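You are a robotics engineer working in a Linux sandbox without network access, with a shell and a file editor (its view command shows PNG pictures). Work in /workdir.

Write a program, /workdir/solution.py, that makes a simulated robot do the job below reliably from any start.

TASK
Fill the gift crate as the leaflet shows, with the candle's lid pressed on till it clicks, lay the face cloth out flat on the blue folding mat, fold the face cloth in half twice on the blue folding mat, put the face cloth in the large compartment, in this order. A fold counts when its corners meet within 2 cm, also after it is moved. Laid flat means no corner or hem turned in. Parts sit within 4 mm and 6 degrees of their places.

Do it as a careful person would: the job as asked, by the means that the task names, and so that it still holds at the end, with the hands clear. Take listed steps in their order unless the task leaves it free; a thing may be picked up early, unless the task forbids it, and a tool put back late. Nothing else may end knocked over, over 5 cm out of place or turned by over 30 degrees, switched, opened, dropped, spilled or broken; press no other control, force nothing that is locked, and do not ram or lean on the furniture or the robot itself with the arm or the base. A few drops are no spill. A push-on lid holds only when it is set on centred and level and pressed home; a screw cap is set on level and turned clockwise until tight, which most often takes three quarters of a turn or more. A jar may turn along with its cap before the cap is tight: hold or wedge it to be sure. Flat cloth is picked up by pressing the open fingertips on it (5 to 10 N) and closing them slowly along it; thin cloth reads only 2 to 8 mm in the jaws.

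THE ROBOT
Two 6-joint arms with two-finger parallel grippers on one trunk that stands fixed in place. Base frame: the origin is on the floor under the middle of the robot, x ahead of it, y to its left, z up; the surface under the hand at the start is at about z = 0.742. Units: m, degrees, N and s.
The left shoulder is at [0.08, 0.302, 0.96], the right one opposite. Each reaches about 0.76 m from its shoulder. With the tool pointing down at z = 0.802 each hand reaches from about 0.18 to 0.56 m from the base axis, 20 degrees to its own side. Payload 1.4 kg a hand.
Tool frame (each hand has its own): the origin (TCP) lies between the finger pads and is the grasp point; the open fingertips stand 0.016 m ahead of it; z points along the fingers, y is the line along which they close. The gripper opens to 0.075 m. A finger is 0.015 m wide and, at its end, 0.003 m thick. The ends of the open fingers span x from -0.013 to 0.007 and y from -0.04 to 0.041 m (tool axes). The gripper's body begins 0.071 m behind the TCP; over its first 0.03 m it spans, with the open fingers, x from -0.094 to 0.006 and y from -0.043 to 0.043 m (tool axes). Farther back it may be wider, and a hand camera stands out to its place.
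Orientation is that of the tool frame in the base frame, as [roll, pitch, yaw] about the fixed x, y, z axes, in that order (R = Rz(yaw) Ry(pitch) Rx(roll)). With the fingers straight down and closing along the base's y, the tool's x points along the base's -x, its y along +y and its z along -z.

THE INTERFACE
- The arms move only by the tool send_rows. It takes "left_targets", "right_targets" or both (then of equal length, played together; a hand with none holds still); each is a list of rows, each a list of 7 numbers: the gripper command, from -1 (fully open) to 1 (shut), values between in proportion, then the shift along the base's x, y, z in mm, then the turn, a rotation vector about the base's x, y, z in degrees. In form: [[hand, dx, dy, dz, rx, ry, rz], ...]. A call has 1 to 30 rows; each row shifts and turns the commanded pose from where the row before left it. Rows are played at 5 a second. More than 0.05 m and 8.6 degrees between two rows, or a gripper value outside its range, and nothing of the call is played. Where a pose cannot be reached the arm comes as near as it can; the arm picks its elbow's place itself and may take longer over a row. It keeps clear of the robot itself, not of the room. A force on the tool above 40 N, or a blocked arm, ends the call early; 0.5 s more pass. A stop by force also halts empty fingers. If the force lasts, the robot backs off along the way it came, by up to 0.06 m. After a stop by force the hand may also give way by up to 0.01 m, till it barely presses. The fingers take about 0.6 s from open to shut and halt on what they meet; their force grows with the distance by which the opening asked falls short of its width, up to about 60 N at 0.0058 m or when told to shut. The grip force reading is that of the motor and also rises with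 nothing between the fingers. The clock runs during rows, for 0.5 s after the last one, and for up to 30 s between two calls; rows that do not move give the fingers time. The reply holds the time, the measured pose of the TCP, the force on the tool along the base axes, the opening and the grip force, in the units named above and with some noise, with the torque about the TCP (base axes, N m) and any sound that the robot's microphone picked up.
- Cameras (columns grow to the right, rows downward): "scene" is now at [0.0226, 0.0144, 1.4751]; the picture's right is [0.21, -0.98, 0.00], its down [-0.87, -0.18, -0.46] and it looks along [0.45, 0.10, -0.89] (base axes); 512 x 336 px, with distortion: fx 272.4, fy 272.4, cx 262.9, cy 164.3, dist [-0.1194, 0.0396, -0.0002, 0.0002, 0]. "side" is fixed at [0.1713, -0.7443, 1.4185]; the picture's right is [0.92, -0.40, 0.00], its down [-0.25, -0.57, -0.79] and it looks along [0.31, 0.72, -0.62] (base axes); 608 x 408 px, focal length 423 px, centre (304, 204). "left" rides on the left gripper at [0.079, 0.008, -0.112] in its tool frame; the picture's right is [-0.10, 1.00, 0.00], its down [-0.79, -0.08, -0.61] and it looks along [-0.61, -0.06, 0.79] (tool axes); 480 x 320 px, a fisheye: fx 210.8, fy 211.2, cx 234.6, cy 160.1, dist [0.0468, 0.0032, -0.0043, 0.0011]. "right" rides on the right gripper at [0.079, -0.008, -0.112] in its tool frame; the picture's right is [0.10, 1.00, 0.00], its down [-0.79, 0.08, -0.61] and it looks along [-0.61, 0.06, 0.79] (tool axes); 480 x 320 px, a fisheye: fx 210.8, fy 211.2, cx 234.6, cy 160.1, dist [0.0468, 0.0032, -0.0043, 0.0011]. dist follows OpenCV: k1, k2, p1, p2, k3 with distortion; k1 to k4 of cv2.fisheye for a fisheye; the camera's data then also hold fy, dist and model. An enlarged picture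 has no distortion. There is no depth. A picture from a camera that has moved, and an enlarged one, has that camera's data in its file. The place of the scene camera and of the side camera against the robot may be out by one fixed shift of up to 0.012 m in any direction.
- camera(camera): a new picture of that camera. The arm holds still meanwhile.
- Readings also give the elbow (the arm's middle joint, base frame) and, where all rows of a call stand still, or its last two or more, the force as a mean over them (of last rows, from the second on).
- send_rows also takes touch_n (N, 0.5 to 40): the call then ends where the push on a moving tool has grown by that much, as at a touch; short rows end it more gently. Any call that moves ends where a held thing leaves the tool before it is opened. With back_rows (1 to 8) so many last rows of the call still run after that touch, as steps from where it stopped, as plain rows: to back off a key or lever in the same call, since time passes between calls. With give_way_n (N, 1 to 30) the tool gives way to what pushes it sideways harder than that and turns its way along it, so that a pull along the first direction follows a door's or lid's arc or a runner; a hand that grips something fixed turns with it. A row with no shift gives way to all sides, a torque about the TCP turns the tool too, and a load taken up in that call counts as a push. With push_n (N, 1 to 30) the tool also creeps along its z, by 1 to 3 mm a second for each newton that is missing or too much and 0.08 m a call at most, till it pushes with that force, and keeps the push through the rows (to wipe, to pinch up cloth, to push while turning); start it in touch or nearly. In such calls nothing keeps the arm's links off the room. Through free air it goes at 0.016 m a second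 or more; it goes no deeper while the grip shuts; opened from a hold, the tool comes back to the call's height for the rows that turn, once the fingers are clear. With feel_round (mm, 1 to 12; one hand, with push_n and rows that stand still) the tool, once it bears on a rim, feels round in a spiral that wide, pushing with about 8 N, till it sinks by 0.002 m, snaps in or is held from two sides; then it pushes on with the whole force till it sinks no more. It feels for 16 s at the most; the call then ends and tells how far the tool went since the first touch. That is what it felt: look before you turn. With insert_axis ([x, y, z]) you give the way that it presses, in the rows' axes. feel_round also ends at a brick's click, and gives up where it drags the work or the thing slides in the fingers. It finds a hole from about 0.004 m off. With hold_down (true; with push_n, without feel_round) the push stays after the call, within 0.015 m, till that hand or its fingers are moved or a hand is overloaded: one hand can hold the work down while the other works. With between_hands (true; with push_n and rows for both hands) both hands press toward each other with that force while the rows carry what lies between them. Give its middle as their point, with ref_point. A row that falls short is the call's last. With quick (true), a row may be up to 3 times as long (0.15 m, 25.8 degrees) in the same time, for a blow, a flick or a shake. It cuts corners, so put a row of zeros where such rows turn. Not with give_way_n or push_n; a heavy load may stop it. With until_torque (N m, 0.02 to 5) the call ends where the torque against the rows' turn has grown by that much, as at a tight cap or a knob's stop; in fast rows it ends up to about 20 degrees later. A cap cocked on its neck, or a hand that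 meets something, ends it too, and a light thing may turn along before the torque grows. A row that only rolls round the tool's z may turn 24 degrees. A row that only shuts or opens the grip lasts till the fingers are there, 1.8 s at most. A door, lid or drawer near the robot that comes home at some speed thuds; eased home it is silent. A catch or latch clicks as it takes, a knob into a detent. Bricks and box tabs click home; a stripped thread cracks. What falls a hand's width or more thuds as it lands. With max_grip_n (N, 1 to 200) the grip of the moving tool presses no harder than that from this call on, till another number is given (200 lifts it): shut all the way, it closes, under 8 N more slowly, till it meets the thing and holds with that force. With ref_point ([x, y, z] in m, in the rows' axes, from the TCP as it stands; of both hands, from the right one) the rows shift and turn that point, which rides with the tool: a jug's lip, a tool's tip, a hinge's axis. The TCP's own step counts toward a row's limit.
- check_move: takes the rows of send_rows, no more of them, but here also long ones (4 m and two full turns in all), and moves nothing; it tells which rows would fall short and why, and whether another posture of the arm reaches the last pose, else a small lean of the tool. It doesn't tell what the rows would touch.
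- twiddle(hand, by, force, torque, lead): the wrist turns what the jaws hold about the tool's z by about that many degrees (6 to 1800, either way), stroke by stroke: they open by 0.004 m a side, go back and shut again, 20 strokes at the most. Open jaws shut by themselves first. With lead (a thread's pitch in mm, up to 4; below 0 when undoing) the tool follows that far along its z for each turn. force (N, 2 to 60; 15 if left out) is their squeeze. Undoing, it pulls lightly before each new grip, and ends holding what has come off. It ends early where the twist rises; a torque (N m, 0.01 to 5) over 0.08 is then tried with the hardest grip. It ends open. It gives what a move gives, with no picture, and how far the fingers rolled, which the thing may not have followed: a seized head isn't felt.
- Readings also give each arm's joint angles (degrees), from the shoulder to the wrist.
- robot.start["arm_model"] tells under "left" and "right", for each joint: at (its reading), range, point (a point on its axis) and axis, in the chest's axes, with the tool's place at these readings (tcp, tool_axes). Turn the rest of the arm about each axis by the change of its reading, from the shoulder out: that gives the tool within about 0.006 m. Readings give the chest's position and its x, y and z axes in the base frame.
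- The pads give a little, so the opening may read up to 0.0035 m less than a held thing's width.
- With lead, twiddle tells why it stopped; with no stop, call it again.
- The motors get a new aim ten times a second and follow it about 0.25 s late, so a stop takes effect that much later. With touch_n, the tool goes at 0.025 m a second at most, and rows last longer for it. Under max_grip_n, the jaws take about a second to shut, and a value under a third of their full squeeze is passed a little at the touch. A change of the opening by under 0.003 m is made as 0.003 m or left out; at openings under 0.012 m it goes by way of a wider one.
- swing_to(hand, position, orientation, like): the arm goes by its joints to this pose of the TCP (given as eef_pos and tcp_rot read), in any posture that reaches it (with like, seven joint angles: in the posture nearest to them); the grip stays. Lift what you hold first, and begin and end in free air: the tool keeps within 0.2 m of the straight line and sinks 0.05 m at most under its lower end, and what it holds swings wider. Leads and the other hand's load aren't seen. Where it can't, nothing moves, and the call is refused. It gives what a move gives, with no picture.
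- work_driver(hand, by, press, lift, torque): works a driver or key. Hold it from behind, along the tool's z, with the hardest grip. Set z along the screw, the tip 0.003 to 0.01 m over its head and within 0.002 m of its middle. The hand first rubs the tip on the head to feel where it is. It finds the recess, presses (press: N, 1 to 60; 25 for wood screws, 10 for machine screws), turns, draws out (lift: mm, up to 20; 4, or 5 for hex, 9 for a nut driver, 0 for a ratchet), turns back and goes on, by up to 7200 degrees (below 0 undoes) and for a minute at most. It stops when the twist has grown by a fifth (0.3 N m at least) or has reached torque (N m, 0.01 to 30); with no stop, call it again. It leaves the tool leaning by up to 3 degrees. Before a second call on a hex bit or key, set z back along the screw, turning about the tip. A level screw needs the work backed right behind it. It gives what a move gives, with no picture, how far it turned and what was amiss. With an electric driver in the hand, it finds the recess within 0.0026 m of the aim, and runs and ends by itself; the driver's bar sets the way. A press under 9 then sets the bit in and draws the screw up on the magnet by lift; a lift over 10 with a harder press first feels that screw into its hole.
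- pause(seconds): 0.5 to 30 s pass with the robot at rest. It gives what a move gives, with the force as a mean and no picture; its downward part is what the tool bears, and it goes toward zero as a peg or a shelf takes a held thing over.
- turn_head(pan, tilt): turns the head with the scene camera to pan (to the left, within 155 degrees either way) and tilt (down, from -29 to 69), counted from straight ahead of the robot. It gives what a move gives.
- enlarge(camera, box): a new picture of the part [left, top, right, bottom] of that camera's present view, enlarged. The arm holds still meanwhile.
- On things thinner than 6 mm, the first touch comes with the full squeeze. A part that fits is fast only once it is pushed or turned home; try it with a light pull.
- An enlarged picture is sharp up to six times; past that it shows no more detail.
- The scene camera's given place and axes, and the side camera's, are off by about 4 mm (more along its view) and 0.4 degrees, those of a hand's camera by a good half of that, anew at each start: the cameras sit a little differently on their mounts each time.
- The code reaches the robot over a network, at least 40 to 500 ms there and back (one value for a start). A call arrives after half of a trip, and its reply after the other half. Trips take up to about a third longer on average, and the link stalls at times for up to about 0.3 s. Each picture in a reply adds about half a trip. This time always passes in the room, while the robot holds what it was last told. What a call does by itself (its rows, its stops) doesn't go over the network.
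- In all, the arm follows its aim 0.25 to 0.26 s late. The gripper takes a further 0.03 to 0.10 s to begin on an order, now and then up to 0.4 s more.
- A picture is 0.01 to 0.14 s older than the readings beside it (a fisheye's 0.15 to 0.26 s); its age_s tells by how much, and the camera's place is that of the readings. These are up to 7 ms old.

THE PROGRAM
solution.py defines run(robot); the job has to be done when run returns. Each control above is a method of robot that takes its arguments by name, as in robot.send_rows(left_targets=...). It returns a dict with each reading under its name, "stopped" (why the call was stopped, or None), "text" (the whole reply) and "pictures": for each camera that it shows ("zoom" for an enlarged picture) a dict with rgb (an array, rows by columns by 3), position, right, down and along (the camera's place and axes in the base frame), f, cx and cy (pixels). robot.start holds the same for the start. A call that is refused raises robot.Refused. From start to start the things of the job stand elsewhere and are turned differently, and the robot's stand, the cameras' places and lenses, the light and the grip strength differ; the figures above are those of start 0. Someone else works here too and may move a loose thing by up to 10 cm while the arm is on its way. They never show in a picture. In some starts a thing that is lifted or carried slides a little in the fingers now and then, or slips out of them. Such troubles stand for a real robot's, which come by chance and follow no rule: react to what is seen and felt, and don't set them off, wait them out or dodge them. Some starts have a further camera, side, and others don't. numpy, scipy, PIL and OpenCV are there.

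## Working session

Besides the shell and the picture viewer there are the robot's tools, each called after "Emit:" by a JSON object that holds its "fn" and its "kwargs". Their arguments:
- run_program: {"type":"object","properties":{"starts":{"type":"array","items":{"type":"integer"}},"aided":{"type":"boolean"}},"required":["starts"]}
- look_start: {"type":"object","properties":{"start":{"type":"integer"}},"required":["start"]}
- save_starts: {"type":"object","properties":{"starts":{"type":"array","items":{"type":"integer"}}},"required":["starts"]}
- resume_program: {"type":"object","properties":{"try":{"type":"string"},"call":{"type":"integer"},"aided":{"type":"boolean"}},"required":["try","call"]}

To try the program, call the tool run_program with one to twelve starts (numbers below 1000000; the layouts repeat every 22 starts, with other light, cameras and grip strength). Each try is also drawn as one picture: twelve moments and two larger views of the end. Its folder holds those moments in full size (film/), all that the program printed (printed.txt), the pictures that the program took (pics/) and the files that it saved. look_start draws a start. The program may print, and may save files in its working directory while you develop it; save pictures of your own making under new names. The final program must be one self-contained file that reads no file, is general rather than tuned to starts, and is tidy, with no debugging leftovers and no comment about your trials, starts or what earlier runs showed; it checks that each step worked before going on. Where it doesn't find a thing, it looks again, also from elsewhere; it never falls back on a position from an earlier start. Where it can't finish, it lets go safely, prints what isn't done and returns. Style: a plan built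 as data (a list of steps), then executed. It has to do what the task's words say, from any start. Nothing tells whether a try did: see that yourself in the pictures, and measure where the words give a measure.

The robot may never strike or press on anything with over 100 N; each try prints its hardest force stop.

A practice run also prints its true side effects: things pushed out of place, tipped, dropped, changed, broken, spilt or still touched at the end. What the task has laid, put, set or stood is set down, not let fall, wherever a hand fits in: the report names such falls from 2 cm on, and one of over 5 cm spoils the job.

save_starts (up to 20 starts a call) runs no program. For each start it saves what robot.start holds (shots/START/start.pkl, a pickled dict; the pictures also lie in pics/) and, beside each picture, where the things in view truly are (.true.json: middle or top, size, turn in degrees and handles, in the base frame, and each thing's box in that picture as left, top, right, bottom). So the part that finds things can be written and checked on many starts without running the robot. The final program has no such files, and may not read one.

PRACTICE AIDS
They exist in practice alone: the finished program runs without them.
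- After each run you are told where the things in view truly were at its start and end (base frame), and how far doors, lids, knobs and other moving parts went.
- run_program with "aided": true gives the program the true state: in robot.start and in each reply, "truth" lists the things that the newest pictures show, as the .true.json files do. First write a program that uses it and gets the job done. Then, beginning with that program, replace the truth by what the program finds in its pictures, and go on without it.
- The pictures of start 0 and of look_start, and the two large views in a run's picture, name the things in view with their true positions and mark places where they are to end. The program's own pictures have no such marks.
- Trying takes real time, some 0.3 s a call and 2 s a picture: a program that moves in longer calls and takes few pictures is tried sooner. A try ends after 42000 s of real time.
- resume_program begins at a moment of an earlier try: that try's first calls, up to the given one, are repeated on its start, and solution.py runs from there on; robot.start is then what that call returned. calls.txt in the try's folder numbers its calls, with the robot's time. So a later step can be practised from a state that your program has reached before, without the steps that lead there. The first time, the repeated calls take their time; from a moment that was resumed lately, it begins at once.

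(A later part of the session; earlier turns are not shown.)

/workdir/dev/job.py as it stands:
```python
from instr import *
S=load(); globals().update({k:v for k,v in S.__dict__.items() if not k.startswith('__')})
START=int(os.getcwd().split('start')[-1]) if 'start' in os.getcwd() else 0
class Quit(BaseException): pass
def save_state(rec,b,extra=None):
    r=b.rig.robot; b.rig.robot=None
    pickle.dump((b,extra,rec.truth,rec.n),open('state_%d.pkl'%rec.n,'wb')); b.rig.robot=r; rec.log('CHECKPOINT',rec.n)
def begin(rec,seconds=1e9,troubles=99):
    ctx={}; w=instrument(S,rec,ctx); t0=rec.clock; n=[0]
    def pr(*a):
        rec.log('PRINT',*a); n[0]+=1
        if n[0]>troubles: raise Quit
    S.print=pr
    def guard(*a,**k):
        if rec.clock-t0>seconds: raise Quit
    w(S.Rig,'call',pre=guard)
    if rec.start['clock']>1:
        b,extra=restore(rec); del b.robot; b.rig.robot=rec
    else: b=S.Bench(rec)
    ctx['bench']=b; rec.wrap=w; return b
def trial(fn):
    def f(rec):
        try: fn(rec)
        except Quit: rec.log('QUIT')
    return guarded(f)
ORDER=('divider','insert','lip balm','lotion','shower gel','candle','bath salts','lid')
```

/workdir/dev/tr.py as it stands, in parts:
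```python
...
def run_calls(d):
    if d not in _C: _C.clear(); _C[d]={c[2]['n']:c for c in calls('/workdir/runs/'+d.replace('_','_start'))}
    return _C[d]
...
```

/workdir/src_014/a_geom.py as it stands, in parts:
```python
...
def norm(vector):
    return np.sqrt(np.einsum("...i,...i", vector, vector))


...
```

```bash
cd /workdir
cat > dev/lg.sh <<'E'
# lg.sh 014_23 from to [exclude]; of two fits of one part in one picture only the better is shown
awk -F'[][ ]' -v a=$2 -v b=$3 '$2>=a && $2<=b' /workdir/runs/${1/_/_start}/log.txt | grep -vE "${4:-NOTHING}" | sed -E 's/ +/ /g; s/\[ /[/g; s/ \]/]/g; s/([ [-])0\./\1./g; s/^\[([0-9]+) [0-9]+s\]/\1/; s/ lag \[[^]]*\]//; s/\.([] ])/\1/g; s/track //; s/moved //; s/guide //' | cut -c1-130
E
bash dev/lg.sh 015_29 165 203 | grep -v " track" ; python dev/tr.py 3 .9 015_29:180-203
```

```text
165 lid q .78 [-.9 -.1 1.2] .4° err [-1.3 -.2 1.7] lean .4/0
166 l z .7598 off [1.5 -.8 .7] [-.2 -.1 .1] F [-2 1 1] o .055
167 grip {'left': (0.0, .0382, 34.8)}
167 SET_DOWN
168 travel l [.366 -.008 .781] m 41.3 o .0382
169 lid q .89 [.8 -1.2 -.3] 1.5° err [-1.4 -1 2.6] lean 1.6/1
169 lid q .90 [.9 -1.3 -.4] 1.6° err [-1.3 -1.1 2.5] lean 1.7/1
170 l z .7605 off [- .8 3.4] [.2  ] F [-2 2 10] o .0382
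170 LET_GO
171 grip {'left': (0.0542, .0541, .1)}
172 l z .7821 off [1 -.9 -.7] [-.1 -.1 -.1] F [1 - -1] o .0541
172 PICK lid right hd 40 tilt 25 -> hd 50 tilt 26 tip [.8  4] w .039200000000000006 final True
173 travel r [.365 -.009 .793] m 44.0 o .055
174 lid q .70 [-1.2 1.4 .2] .3° err [-3.2 .3 3.4] lean .5/0
175 r z .7634 off [-.7 -.3 .1] [-.1 .2 .2] F [- - 1] o .055
176 grip {'right': (0.0, .0382, 34.2)}
176 SEAT
177 travel r [.57 -.393 .842] m 28.1 o .0382
178 lid q .79 [.5 .4 -.1] .6° err [-1 -2.7 .4] lean 13.0/12
178 lid q .80 [.5 .5 -.1] .6° err [-1 -2.7 .3] lean 13.0/12
178 candle q .81 [-1.2 -2.2 2] .4° err [-.3 -2.2 .9] lean .8/1
178 rel [-1.2 2.5 31.2] lean 12.1 
179 r z .8312 off [-.5 .7 -.5] [-.1 -.1 .2] F [-3 1 ] o .0382
180 lid q .84 [-.2 -.2 .1] .2° err [-1.3 -1.4 .8] lean 12.7/12
180 lid q .84 [-.3 -.3 .2] .2° err [-1.4 -1.5 .9] lean 12.7/12
180 candle q .67 [-.1 1.3 .3] .1° err [-.3 -.9 1.2] lean .9/1
180 rel [-4.4 -.5 19.4] lean 11.8 
181 r z .8152 off [4.5 -.8 2.5] [-.2 -1 -.5] F [-2 - 1] o .0382
182 lid q .77 [-.1 -.2 -.1] .3° err [-1.3 -2.7 1] lean 2.1/2
182 lid q .80 [-.3 -.3 ] .5° err [-1.5 -2.8 1.1] lean 2.2/2
182 candle q .35 [4.2 -1.4 ] .1° err [-2.2 -2.4 1.2] lean .9/4
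182 rel [6.4 -.7 5.5] lean 1.2 
183 r z .8108 off [2.2 -.2 3.4] [-.1 -.6 .1] F [4 -2 9] o .0382
184 lid q .79 [.1 .2 ] .6° err [-.7 -1.6 .6] lean 1.3/1
184 lid q .79 [.2 .2 -] .7° err [-.7 -1.5 .5] lean 1.2/1
184 candle q .82 [4.2 .5 ] .0° err [-.1 -1.4 3.2] lean .9/1
184 rel [-.3 -.2 2] lean .5 
184 LET_GO
185 grip {'right': (0.0542, .0542, .1)}
186 r z .8338 off [.4 .8 -.4] [ -.3 .1] F [-  -2] o .0542
188 crate q .88 [2.4 -.5 -] .4° err [.6 -.4 -.9] yaw .4 lean .0/0
189 insert q .81 [.9 1.6 .2] 1.2° err [.8 .8 -.6] yaw .3 lean .5/0
189 insert q .81 [1.9 .5 .7] .5° err [.8 .8 -.7] yaw .2 lean .5/0
190 candle q .59 [-1.5 1.7 -.2] .3° err [-.4 1.4 -.6] lean .5/1
190 candle q .58 [1 1.4 .3] 3.3° err [5.6 .5 4] lean 3.4/1
191 lid q .74 [2.5 -2.1 3.9] .8° err [2.1 -.5 -1.3] lean 1.1/1
191 lid q .81 [.3 2.9 .9] 1.6° err [-.4 1.3 1.4] lean 2.6/1
191 PRESS
192 travel r [.581 -.393 .854] m 14.1 o .0
193 lid q .72 [2.2 -1.6 -.8] .1° err [1.7 -.3 .6] lean 2.5/1
194 r z .8232 off [.3 .9 .7] [- -.2 ] F [-1  2] o .0
195 ! send_rows None ['heard: snap']
199 crate q .89 [.1 - -] .0° err [.7 -.4 -.9] yaw .4 lean .0/0
200 insert q .85 [2 2 .4] .8° err [-.1 .2 -.5] yaw .0 lean .7/0
200 insert q .85 [1.1 .3 .1] .7° err [-.1 .2 -.5] yaw -.1 lean .7/0
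201 candle q .65 [2.3 -.8 -.2] .7° err [1.3 -.7 -.5] lean .4/0
201 candle q .47 [1.6 -1 ] .8° err [-.9 .7 -.5] lean .2/0
202 lid q .65 [-.1 .5 2] 3.2° err [1.3 -.3 -2.1] lean 2.8/0
202 lid q .72 [ 2.6 .6] .5° err [-2.2 2.3 2.3] lean 2.4/0
202 PICK lid right hd 51 tilt 35 -> hd 50 tilt 35 tip [2.7  4] w .039200000000000006 final True
203 travel r [.582 -.389 .845] m 19.6 o .055
203 QUIT
203 END wall 1160 cpu 23
12
```

View /workdir/view/a.png

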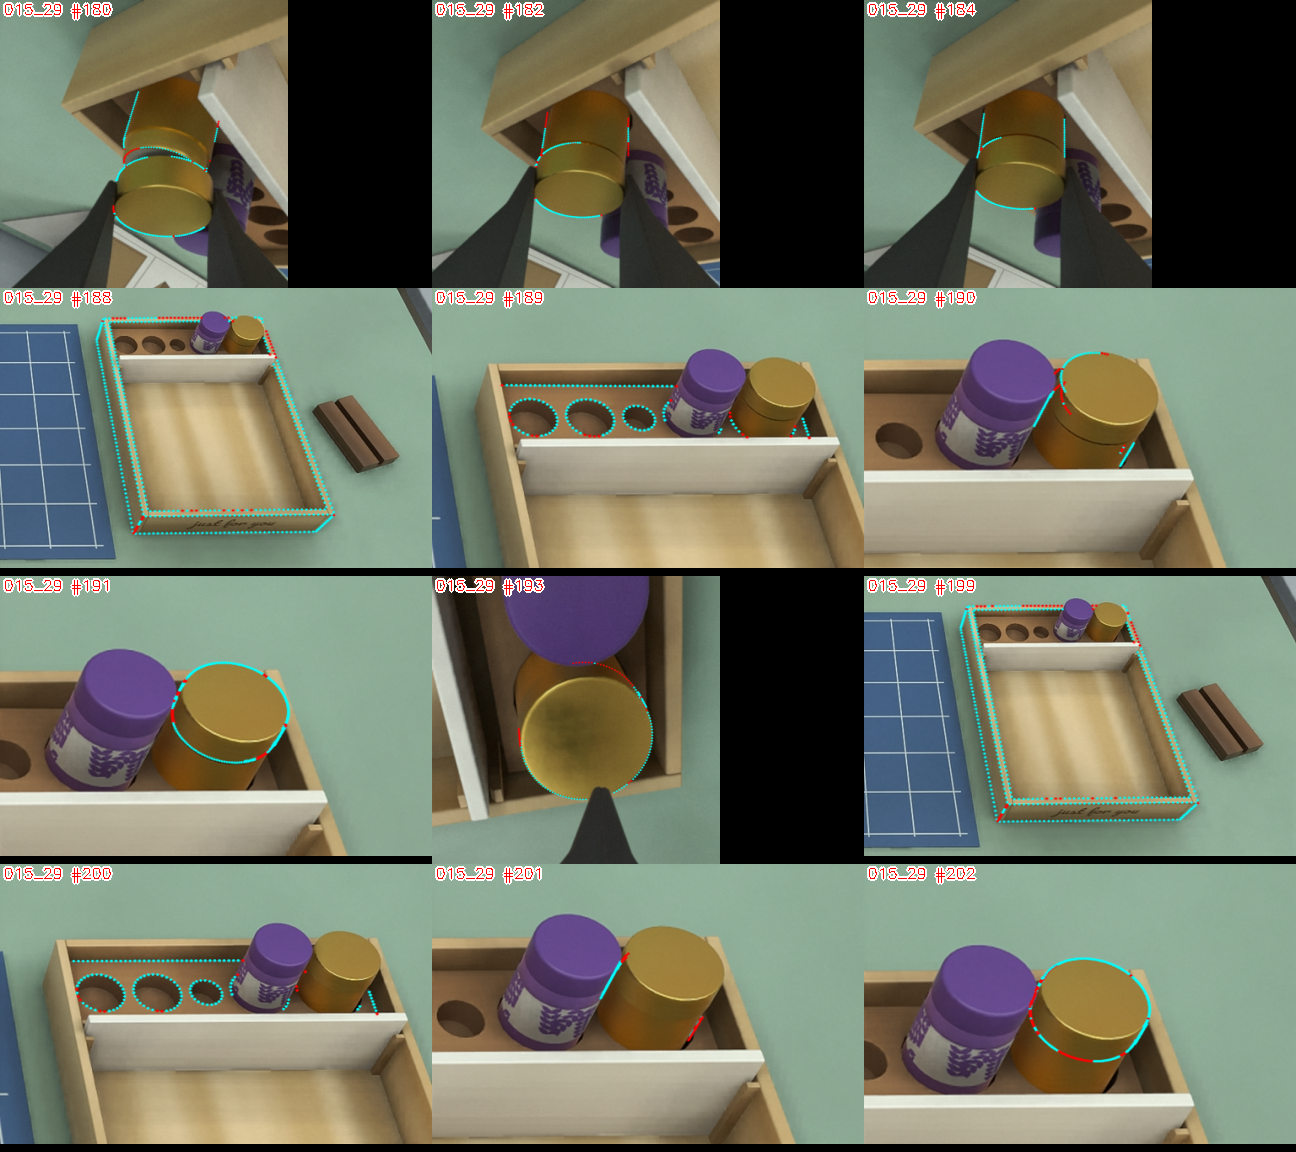

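```bash
cd /workdir && F="grip|travel|LET_GO|SET_DOWN| lid q| insert q| crate q"; echo 22; bash dev/lg.sh 015_22 175 199 "$F|track (lid|insert|crate)" | tail -32; echo 26;  bash dev/lg.sh 015_26 195 240 "$F|track (lid|crate|candle)" | tail -40; echo 38; bash dev/lg.sh 015_38 158 180 "$F|track (lid|crate|insert)"; grep -h "HOME" runs/015_*/log.txt | grep -E "candle" | cut -c1-150
```

```text
22
176 candle q .75 [1.3 -.2 .7] .1° err [-1.7 -3.2 -1.7] lean 1.5/1
176 rel [-3.2 -.3 18.7] lean 11.5 
177 r z .8074 off [5.1 -.7 1.7] [.1 -1.1 .2] F [-2  ] o .0381
178 candle q .19 [3.6 -3.9 -] .0° err [-7.1 -7.1 -2.8] lean 1.5/1
178 rel [7.8 -.4 4.8] lean 1.5 
179 r z .8030 off [5.6 .7 4.3] [.3 -1.4 .2] F [-2 -1 10] o .0381
180 candle q .18 [2.5 -4.8 .1] .0° err [-8.3 -8 -1.7] lean 1.5/1
180 rel [8.6 1.2 3] lean 1.2 
181 r z .8254 off [2.3 -.5 .7] [-.1 -.1 .1] F [2 -1 -] o .0381
182 candle q .80 [7.1 1.2 -.5] .1° err [-1.6 -2 -2.3] lean 1.4/0
182 rel [-2.4 -1.7 22.5] lean .5 
183 r z .8232 off [.3 - -.6] [- .2 -.2] F [2 - -1] o .0381
184 candle q .51 [.4 -1.9 -] .2° err [-1.2 -4 -2.3] lean 1.3/0
184 rel [-2.7 2.5 19.7] lean 11.5 
185 r z .8233 off [.2 -.3 .5] [.3 - .2] F [2 - -1] o .0381
186 candle q .59 [-1.4 .2 -.2] .1° err [-2.6 -3.8 -2.4] lean 1.2/0
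186 rel [-1.4 .2 20.8] lean 11.9 
187 r z .8232 off [.7 -.1 .3] [.1 - .2] F [3 -2 -1] o .0381
188 candle q .58 [- .8 .5] .1° err [-2.6 -3 -1.9] lean 1.1/0
188 rel [-1.9  20.2] lean 11.9 
189 r z .8072 off [5.2 .2 2] [-.2 -1.1 .1] F [-1 1 ] o .0381
190 candle q .40 [.1 -5.6 -2.1] .1° err [-9.6 -9.6 -5.1] lean 1.0/1
190 rel [7.3 .9 5.1] lean 1.4 
191 r z .8029 off [4.9 .5 4.5] [.6 -1 ] F [-3 -1 6] o .0381
192 candle q .21 [3 -3.4 ] .0° err [-6.7 -7.4 -1.9] lean 1.1/1
192 rel [7.8 1 3.1] lean .6 
194 r z .8289 off [3.5 -1 .8] [-.2 -.4 ] F [1  -1] o .05
198 candle q .21 [.1 - .2] 1.0° err [.9 - -.8] lean 1.0/1
198 candle q .36 [4 .1 1.6] .8° err [7.4 -2.5 1.4] lean .5/1
198 PRINT lid: the candle is not seen in its place
198 FREE_HANDS
199 FIND crate
26
196 r z .7635 off [.7 -.1 1.8] [-.1 - .1] F [-  1] o .055
197 SEAT
199 rel [-2 1.5 32.5] lean 12.7 
200 r z .8308 off [.5 -.3 .7] [.3 -.1 .1] F [  2] o .0378
201 rel [-2.2 .7 21.1] lean 12.2 
202 r z .8139 off [5 .9 1.7] [.1 -1 .2] F [-4 1 1] o .0378
203 rel [7.6 1.3 4.5] lean 1.2 
204 r z .8097 off [4.1 .6 4.5] [.2 -1 .1] F [1  10] o .0376
205 rel [.7 1 2.6] lean 1.3 
207 r z .8328 off [1.1 1.1 .4] [- -.2 .2] F [1 1 -1] o .0537
212 PICK lid right hd 59 tilt 26 -> hd 60 tilt 23 tip [.8  4] w .039200000000000006 final True
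215 r z .8136 off [-.5 -1.6 .3] [- -.1 .1] F [-1  ] o .0537
216 SEAT
218 rel [3.2 2.3 38.8] lean 11.0 
219 r z .8250 off [1.1 -.8 -.2] [-.1 -.2 ] F [2 - 1] o .0379
220 rel [-2.5 -1.6 19.8] lean 11.9 
221 r z .8251 off [-.3 -.3 -.7] [- .2 -] F [1 - -1] o .0379
222 rel [-3.7 -.6 19.2] lean 11.6 
223 r z .8086 off [8 1.1 3.2] [.6 -1.9 -.4] F [-3  3] o .0379
224 rel [11.3 1.4 6.3] lean 1.7 
225 r z .8266 off [.7 .3 .5] [ .1 -.2] F [2  -1] o .0379
226 rel [-4.6 -2.4 21.2] lean .5 
227 r z .8253 off [-1.5 -.9 -.8] [.1 .5 .2] F [3  -] o .0379
228 rel [-5.2 -.6 19.3] lean 11.4 
229 r z .8249 off [.1 .7 -.4] [-.2 .1 .3] F [2  -] o .0379
230 rel [-3.1 1 19.7] lean 11.8 
231 r z .8084 off [3.7 .4 3.4] [.5 -.8 -.8] F [-4 -1 5] o .0379
232 rel [.3 -.3 5.8] lean .9 
233 r z .8041 off [-2.2 .3 5.6] [.7 .5 -.5] F [-4 -1 11] o .0379
234 rel [- -.7 4.1] lean .8 
236 r z .8307 off [2.5 -1.3 -.3] [- -.4 -] F [ -1 -1] o .0439
239 PRINT lid: the insert is not seen in its place
239 FREE_HANDS
240 FIND crate
38
158 SEAT
160 candle q .85 [-2.2 -1.4 1.6] .4° err [-.3 -2.3 ] lean 2.3/2
160 rel [1.6 4.3 31.5] lean 12.8 
161 r z .8320 off [-.5 .5 1.1] [.3 - -] F [-2 1 ] o .0378
162 candle q .71 [-.3 .1 .1] .1° err [-.6 -2.1 .2] lean 2.2/2
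162 rel [-3.8 1.2 21.1] lean 12.1 
163 r z .8161 off [3.3 -.4 1.2] [-.2 -1 .2] F [-4 2 ] o .0378
164 candle q .70 [3.6 -.2 -.1] .1° err [-2.1 -1.3 .1] lean 2.3/5
164 rel [.6 -.2 4.2] lean 2.2 
165 r z .8113 off [1.2 2 3.3] [.6 -.4 .4] F [1 -3 8] o .0378
166 candle q .67 [1.6 2.3 -] .0° err [-.5  1.1] lean 2.3/4
166 rel [1 .4 2.3] lean .8 
168 r z .8326 off [1.3 -1.2 .4] [-.4 -.1 ] F [ - -2] o .0498
172 candle q .70 [.7 .9 -] 2.0° err [-.6 .5 -1.5] lean 2.2/4
172 candle q .00 [  ] .0° err [3.1 -.1 1.4] lean 2.7/4
173 PICK lid right hd -70 tilt 35 -> hd 49 tilt 33 tip [2.7  4] w .039200000000000006 final True
174 QUIT
174 END wall 1152 cpu 21
[116 146s] HOME candle [ 0.2 -0.2  0.7] {'centre': [0.487, -0.301, 0.78], 'yaw': 104.0, 'tilt': 1, 'foot_top_z': [0.758, 0.803]}
[217 309s] HOME candle [-0.4 -0.5  2.7] {'centre': [0.577, -0.447, 0.782], 'yaw': -109.0, 'tilt': 1, 'foot_top_z': [0.76, 0.805]}
[199 296s] HOME candle [-0.8  1.3  2.7] {'centre': [0.543, -0.245, 0.783], 'yaw': -94.0, 'tilt': 1, 'foot_top_z': [0.761, 0.805]}
[146 199s] HOME candle [0.2 0.8 0.7] {'centre': [0.532, -0.258, 0.781], 'yaw': -55.0, 'tilt': 1, 'foot_top_z': [0.759, 0.803]}
[183 292s] HOME candle [0.3 0.8 1.1] {'centre': [0.48, -0.447, 0.782], 'yaw': 168.0, 'tilt': 1, 'foot_top_z': [0.76, 0.804]}
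[136 224s] HOME candle [-0.1  0.8  1.9] {'centre': [0.585, -0.399, 0.782], 'yaw': -81.0, 'tilt': 1, 'foot_top_z': [0.76, 0.805]}
[118 226s] HOME candle [0.3 0.9 1.3] {'centre': [0.584, -0.448, 0.782], 'yaw': 138.0, 'tilt': 2, 'foot_top_z': [0.759, 0.805]}
[123 183s] HOME candle [-0.9 -1.6  2.1] {'centre': [0.584, -0.399, 0.78], 'yaw': -30.0, 'tilt': 0, 'foot_top_z': [0.758, 0.802]}
```

```bash
cd /workdir && echo 41; bash dev/lg.sh 015_41 150 170 "spot|FIND|CHECK|HOME|crate|insert|bath" ; echo 35; bash dev/lg.sh 015_35 23 28 "spot|FIND|CHECK"; bash dev/lg.sh 015_35 50 91 "spot|FIND|CHECK|track (divider|crate)|grip"; cd dev; cat > mv.py <<'E'
# mv.py 015_22 name : where the truth of a thing changed
from tr import *
for d in sys.argv[2:]:
    last=None; o=[]
    for n,c in run_calls(d).items():
        for t in c[2].get('truth',[]):
            if t['name']==NAMES[sys.argv[1]]:
                p=np.array(t['centre'])
                if last is not None and norm(p-last)>.0015: o.append('%d:%s'%(n,((p-last)*1000).round().astype(int).tolist()))
                if last is None or norm(p-last)>.0015: last=p
    print(d,' '.join(o).replace(', ',','))
E
python mv.py crate 015_22 015_26 015_25 015_23 015_24 015_35
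```

```text
41
150 PACK lid
150 SLIDE lid left [6.4 -.6 11] [.82 -.08 -.57] [-79.6 42.1 ] to [.696 .275 .74] 0
151 travel l [.771 .236 .789] m 5.5 o .0
152 lid q .87 [-1.8 -1.3 1.1] .3° err [-2 -1.5 1.6] lean .3/0
153 l z .7605 off [.8 .6 2.6] [ -.5 .1] F [-6  2] o .0
154 l z .7955 off [-1.1 1.3 -.6] [-.1 -.1 .4] F [2 - -2] o .0
156 lid q .00 [  ] .0° err [-73.8 39.8 .5] lean .0/0
160 lid q .89 [-1 -.2 1.3] .0° err [-.8 -.1 1.7] lean .0/0
160 SLIDE lid left [6.4 -.6 11] [.82 -.07 -.57] [-67.2 6.2 ] to [.702 .241 .741] 0
161 travel l [.764 .239 .791] m 9.3 o .0
162 lid q .83 [-.8 -.3 .3] .3° err [-1.6 -.4 2] lean .3/0
163 l z .7609 off [.3 -.9 2.1] [-.1 -.3 -] F [1  1] o .0
164 l z .7959 off [-.6 -.8 -.8] [.2 -.3 -.3] F [3  -2] o .0
166 lid q .04 [-2.9 2.1 -.1] .0° err [-65.9 7.1 1.6] lean .0/0
170 lid q .89 [-1 -.2 1.3] .0° err [-1 -.3 1.8] lean .0/0
170 SLIDE lid left [6.4 -.6 11] [.82 -.07 -.57] [-59.8 31.4 ] to [.705 .267 .741] 0
35
23 PACK divider
23 SLIDE crate right [-124 .5 30] [.17 -.04 -.98] [-39.4 -7.1 ] to [.491 -.378 .739] 2
24 travel r [.407 -.376 .816] m 40.3 o .0
25 crate q .89 [1.4 -1.4 .8] .3° err [2.1 -1.5 -.3] yaw .0 lean .3/0
26 r z .7840 off [-7.4 1.1 8.7] [.2 1.8 .2] F [-2  30] o .0
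26 PRINT divider: the hand did not get to the crate
26 FREE_HANDS
28 grip {'right': (0.012, .012, .0)}
50 SLIDE crate right [-124 .5 30] [.17 -.04 -.98] [-39.4 -7 ] to [.492 -.379 .737] 2
51 travel r [.408 -.377 .816] m 40.1 o .0
53 r z .7838 off [-.7 - -1] [-.2 .1 -.2] F [-  ] o .0
54 r z .8188 off [1.4 2.5 -1.1] [.7 -.3 .1] F [-1 -2 -2] o .0
56 PICK divider right hd -4 tilt 20 -> hd 120 tilt 20 tip [-35.2  34] w .006 final False
57 travel r [.489 -.56 .826] m 19.4 o .0285
59 r z .7920 off [-.4 -1.3 -1.6] [- -.1 -.1] F [-4 3 ] o .0285
60 SET_DOWN
61 travel r [.435 -.092 .809] m 24.1 o .0052
64 r z .7894 off [.4 -1.9 .6] [-.1 -.3 -.1] F [1 -1 6] o .0052
64 LET_GO
66 r z .8186 off [-.7 -.3 -2] [.2 -.1 ] F [ 1 -1] o .0212
66 PICK divider right hd 120 tilt -20 -> hd 91 tilt -20 tip [-42.8  34] w .006 final True
67 travel r [.435 -.093 .825] m 26.0 o .0272
69 r z .7888 off [-.1 .5 -.1] [.1 -.1 ] F [1 - 1] o .0272
70 SEAT
71 travel r [.568 -.415 .851] m -4.7 o .0053
74 rel [-12.6 -5.3 47.4] lean 2.3 yaw -.4
75 r z .8514 off [-9.2 -.7 -3.5] [-.1 .1 .2] F [3  -2] o .0053
78 rel [-10.2 -.3 50.7] lean 5.0 yaw .2
79 r z .8503 off [-11.2 .1 -8.9] [.3 .7 ] F [2 -1 -1] o .0053
81 rel [-15.6 -2.1 34.4] lean 5.7 yaw -.0
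82 r z .8609 off [-12.7 1.1 -3.1] [- -.9 -.1] F [3 -1 -1] o .0053
85 rel [-6.9 5.7 66] lean 5.3 yaw .1
86 r z .8214 off [-3.3 -2.9 1.8] [-2 -.9 .4] F [4 1 3] o .0053
88 rel [-1.5 -11.3 19.3] lean 8.6 yaw .5
89 r z .8497 off [-4.5 -.5 .8] [- -.5 -.2] F [3 -1 -1] o .0053
91 rel [-14.8 -10.2 43.8] lean 5.8 yaw -.1
91 PRINT divider: the divider has shifted too far in the jaws
91 QUIT
91 END wall 433 cpu 11
015_22 177:[7,-3,0] 189:[4,-1,0] 214:[6,-2,0] 233:[5,-2,0]
015_26 55:[1,-3,0] 79:[1,-4,0] 202:[6,-1,0] 223:[11,0,0]
015_25 186:[0,-2,0] 188:[6,0,0]
015_23 123:[-4,1,0]
015_24 112:[-4,-1,0] 122:[-3,0,0] 149:[-4,-1,0] 151:[5,1,0]
015_35 54:[-30,-2,0]
```

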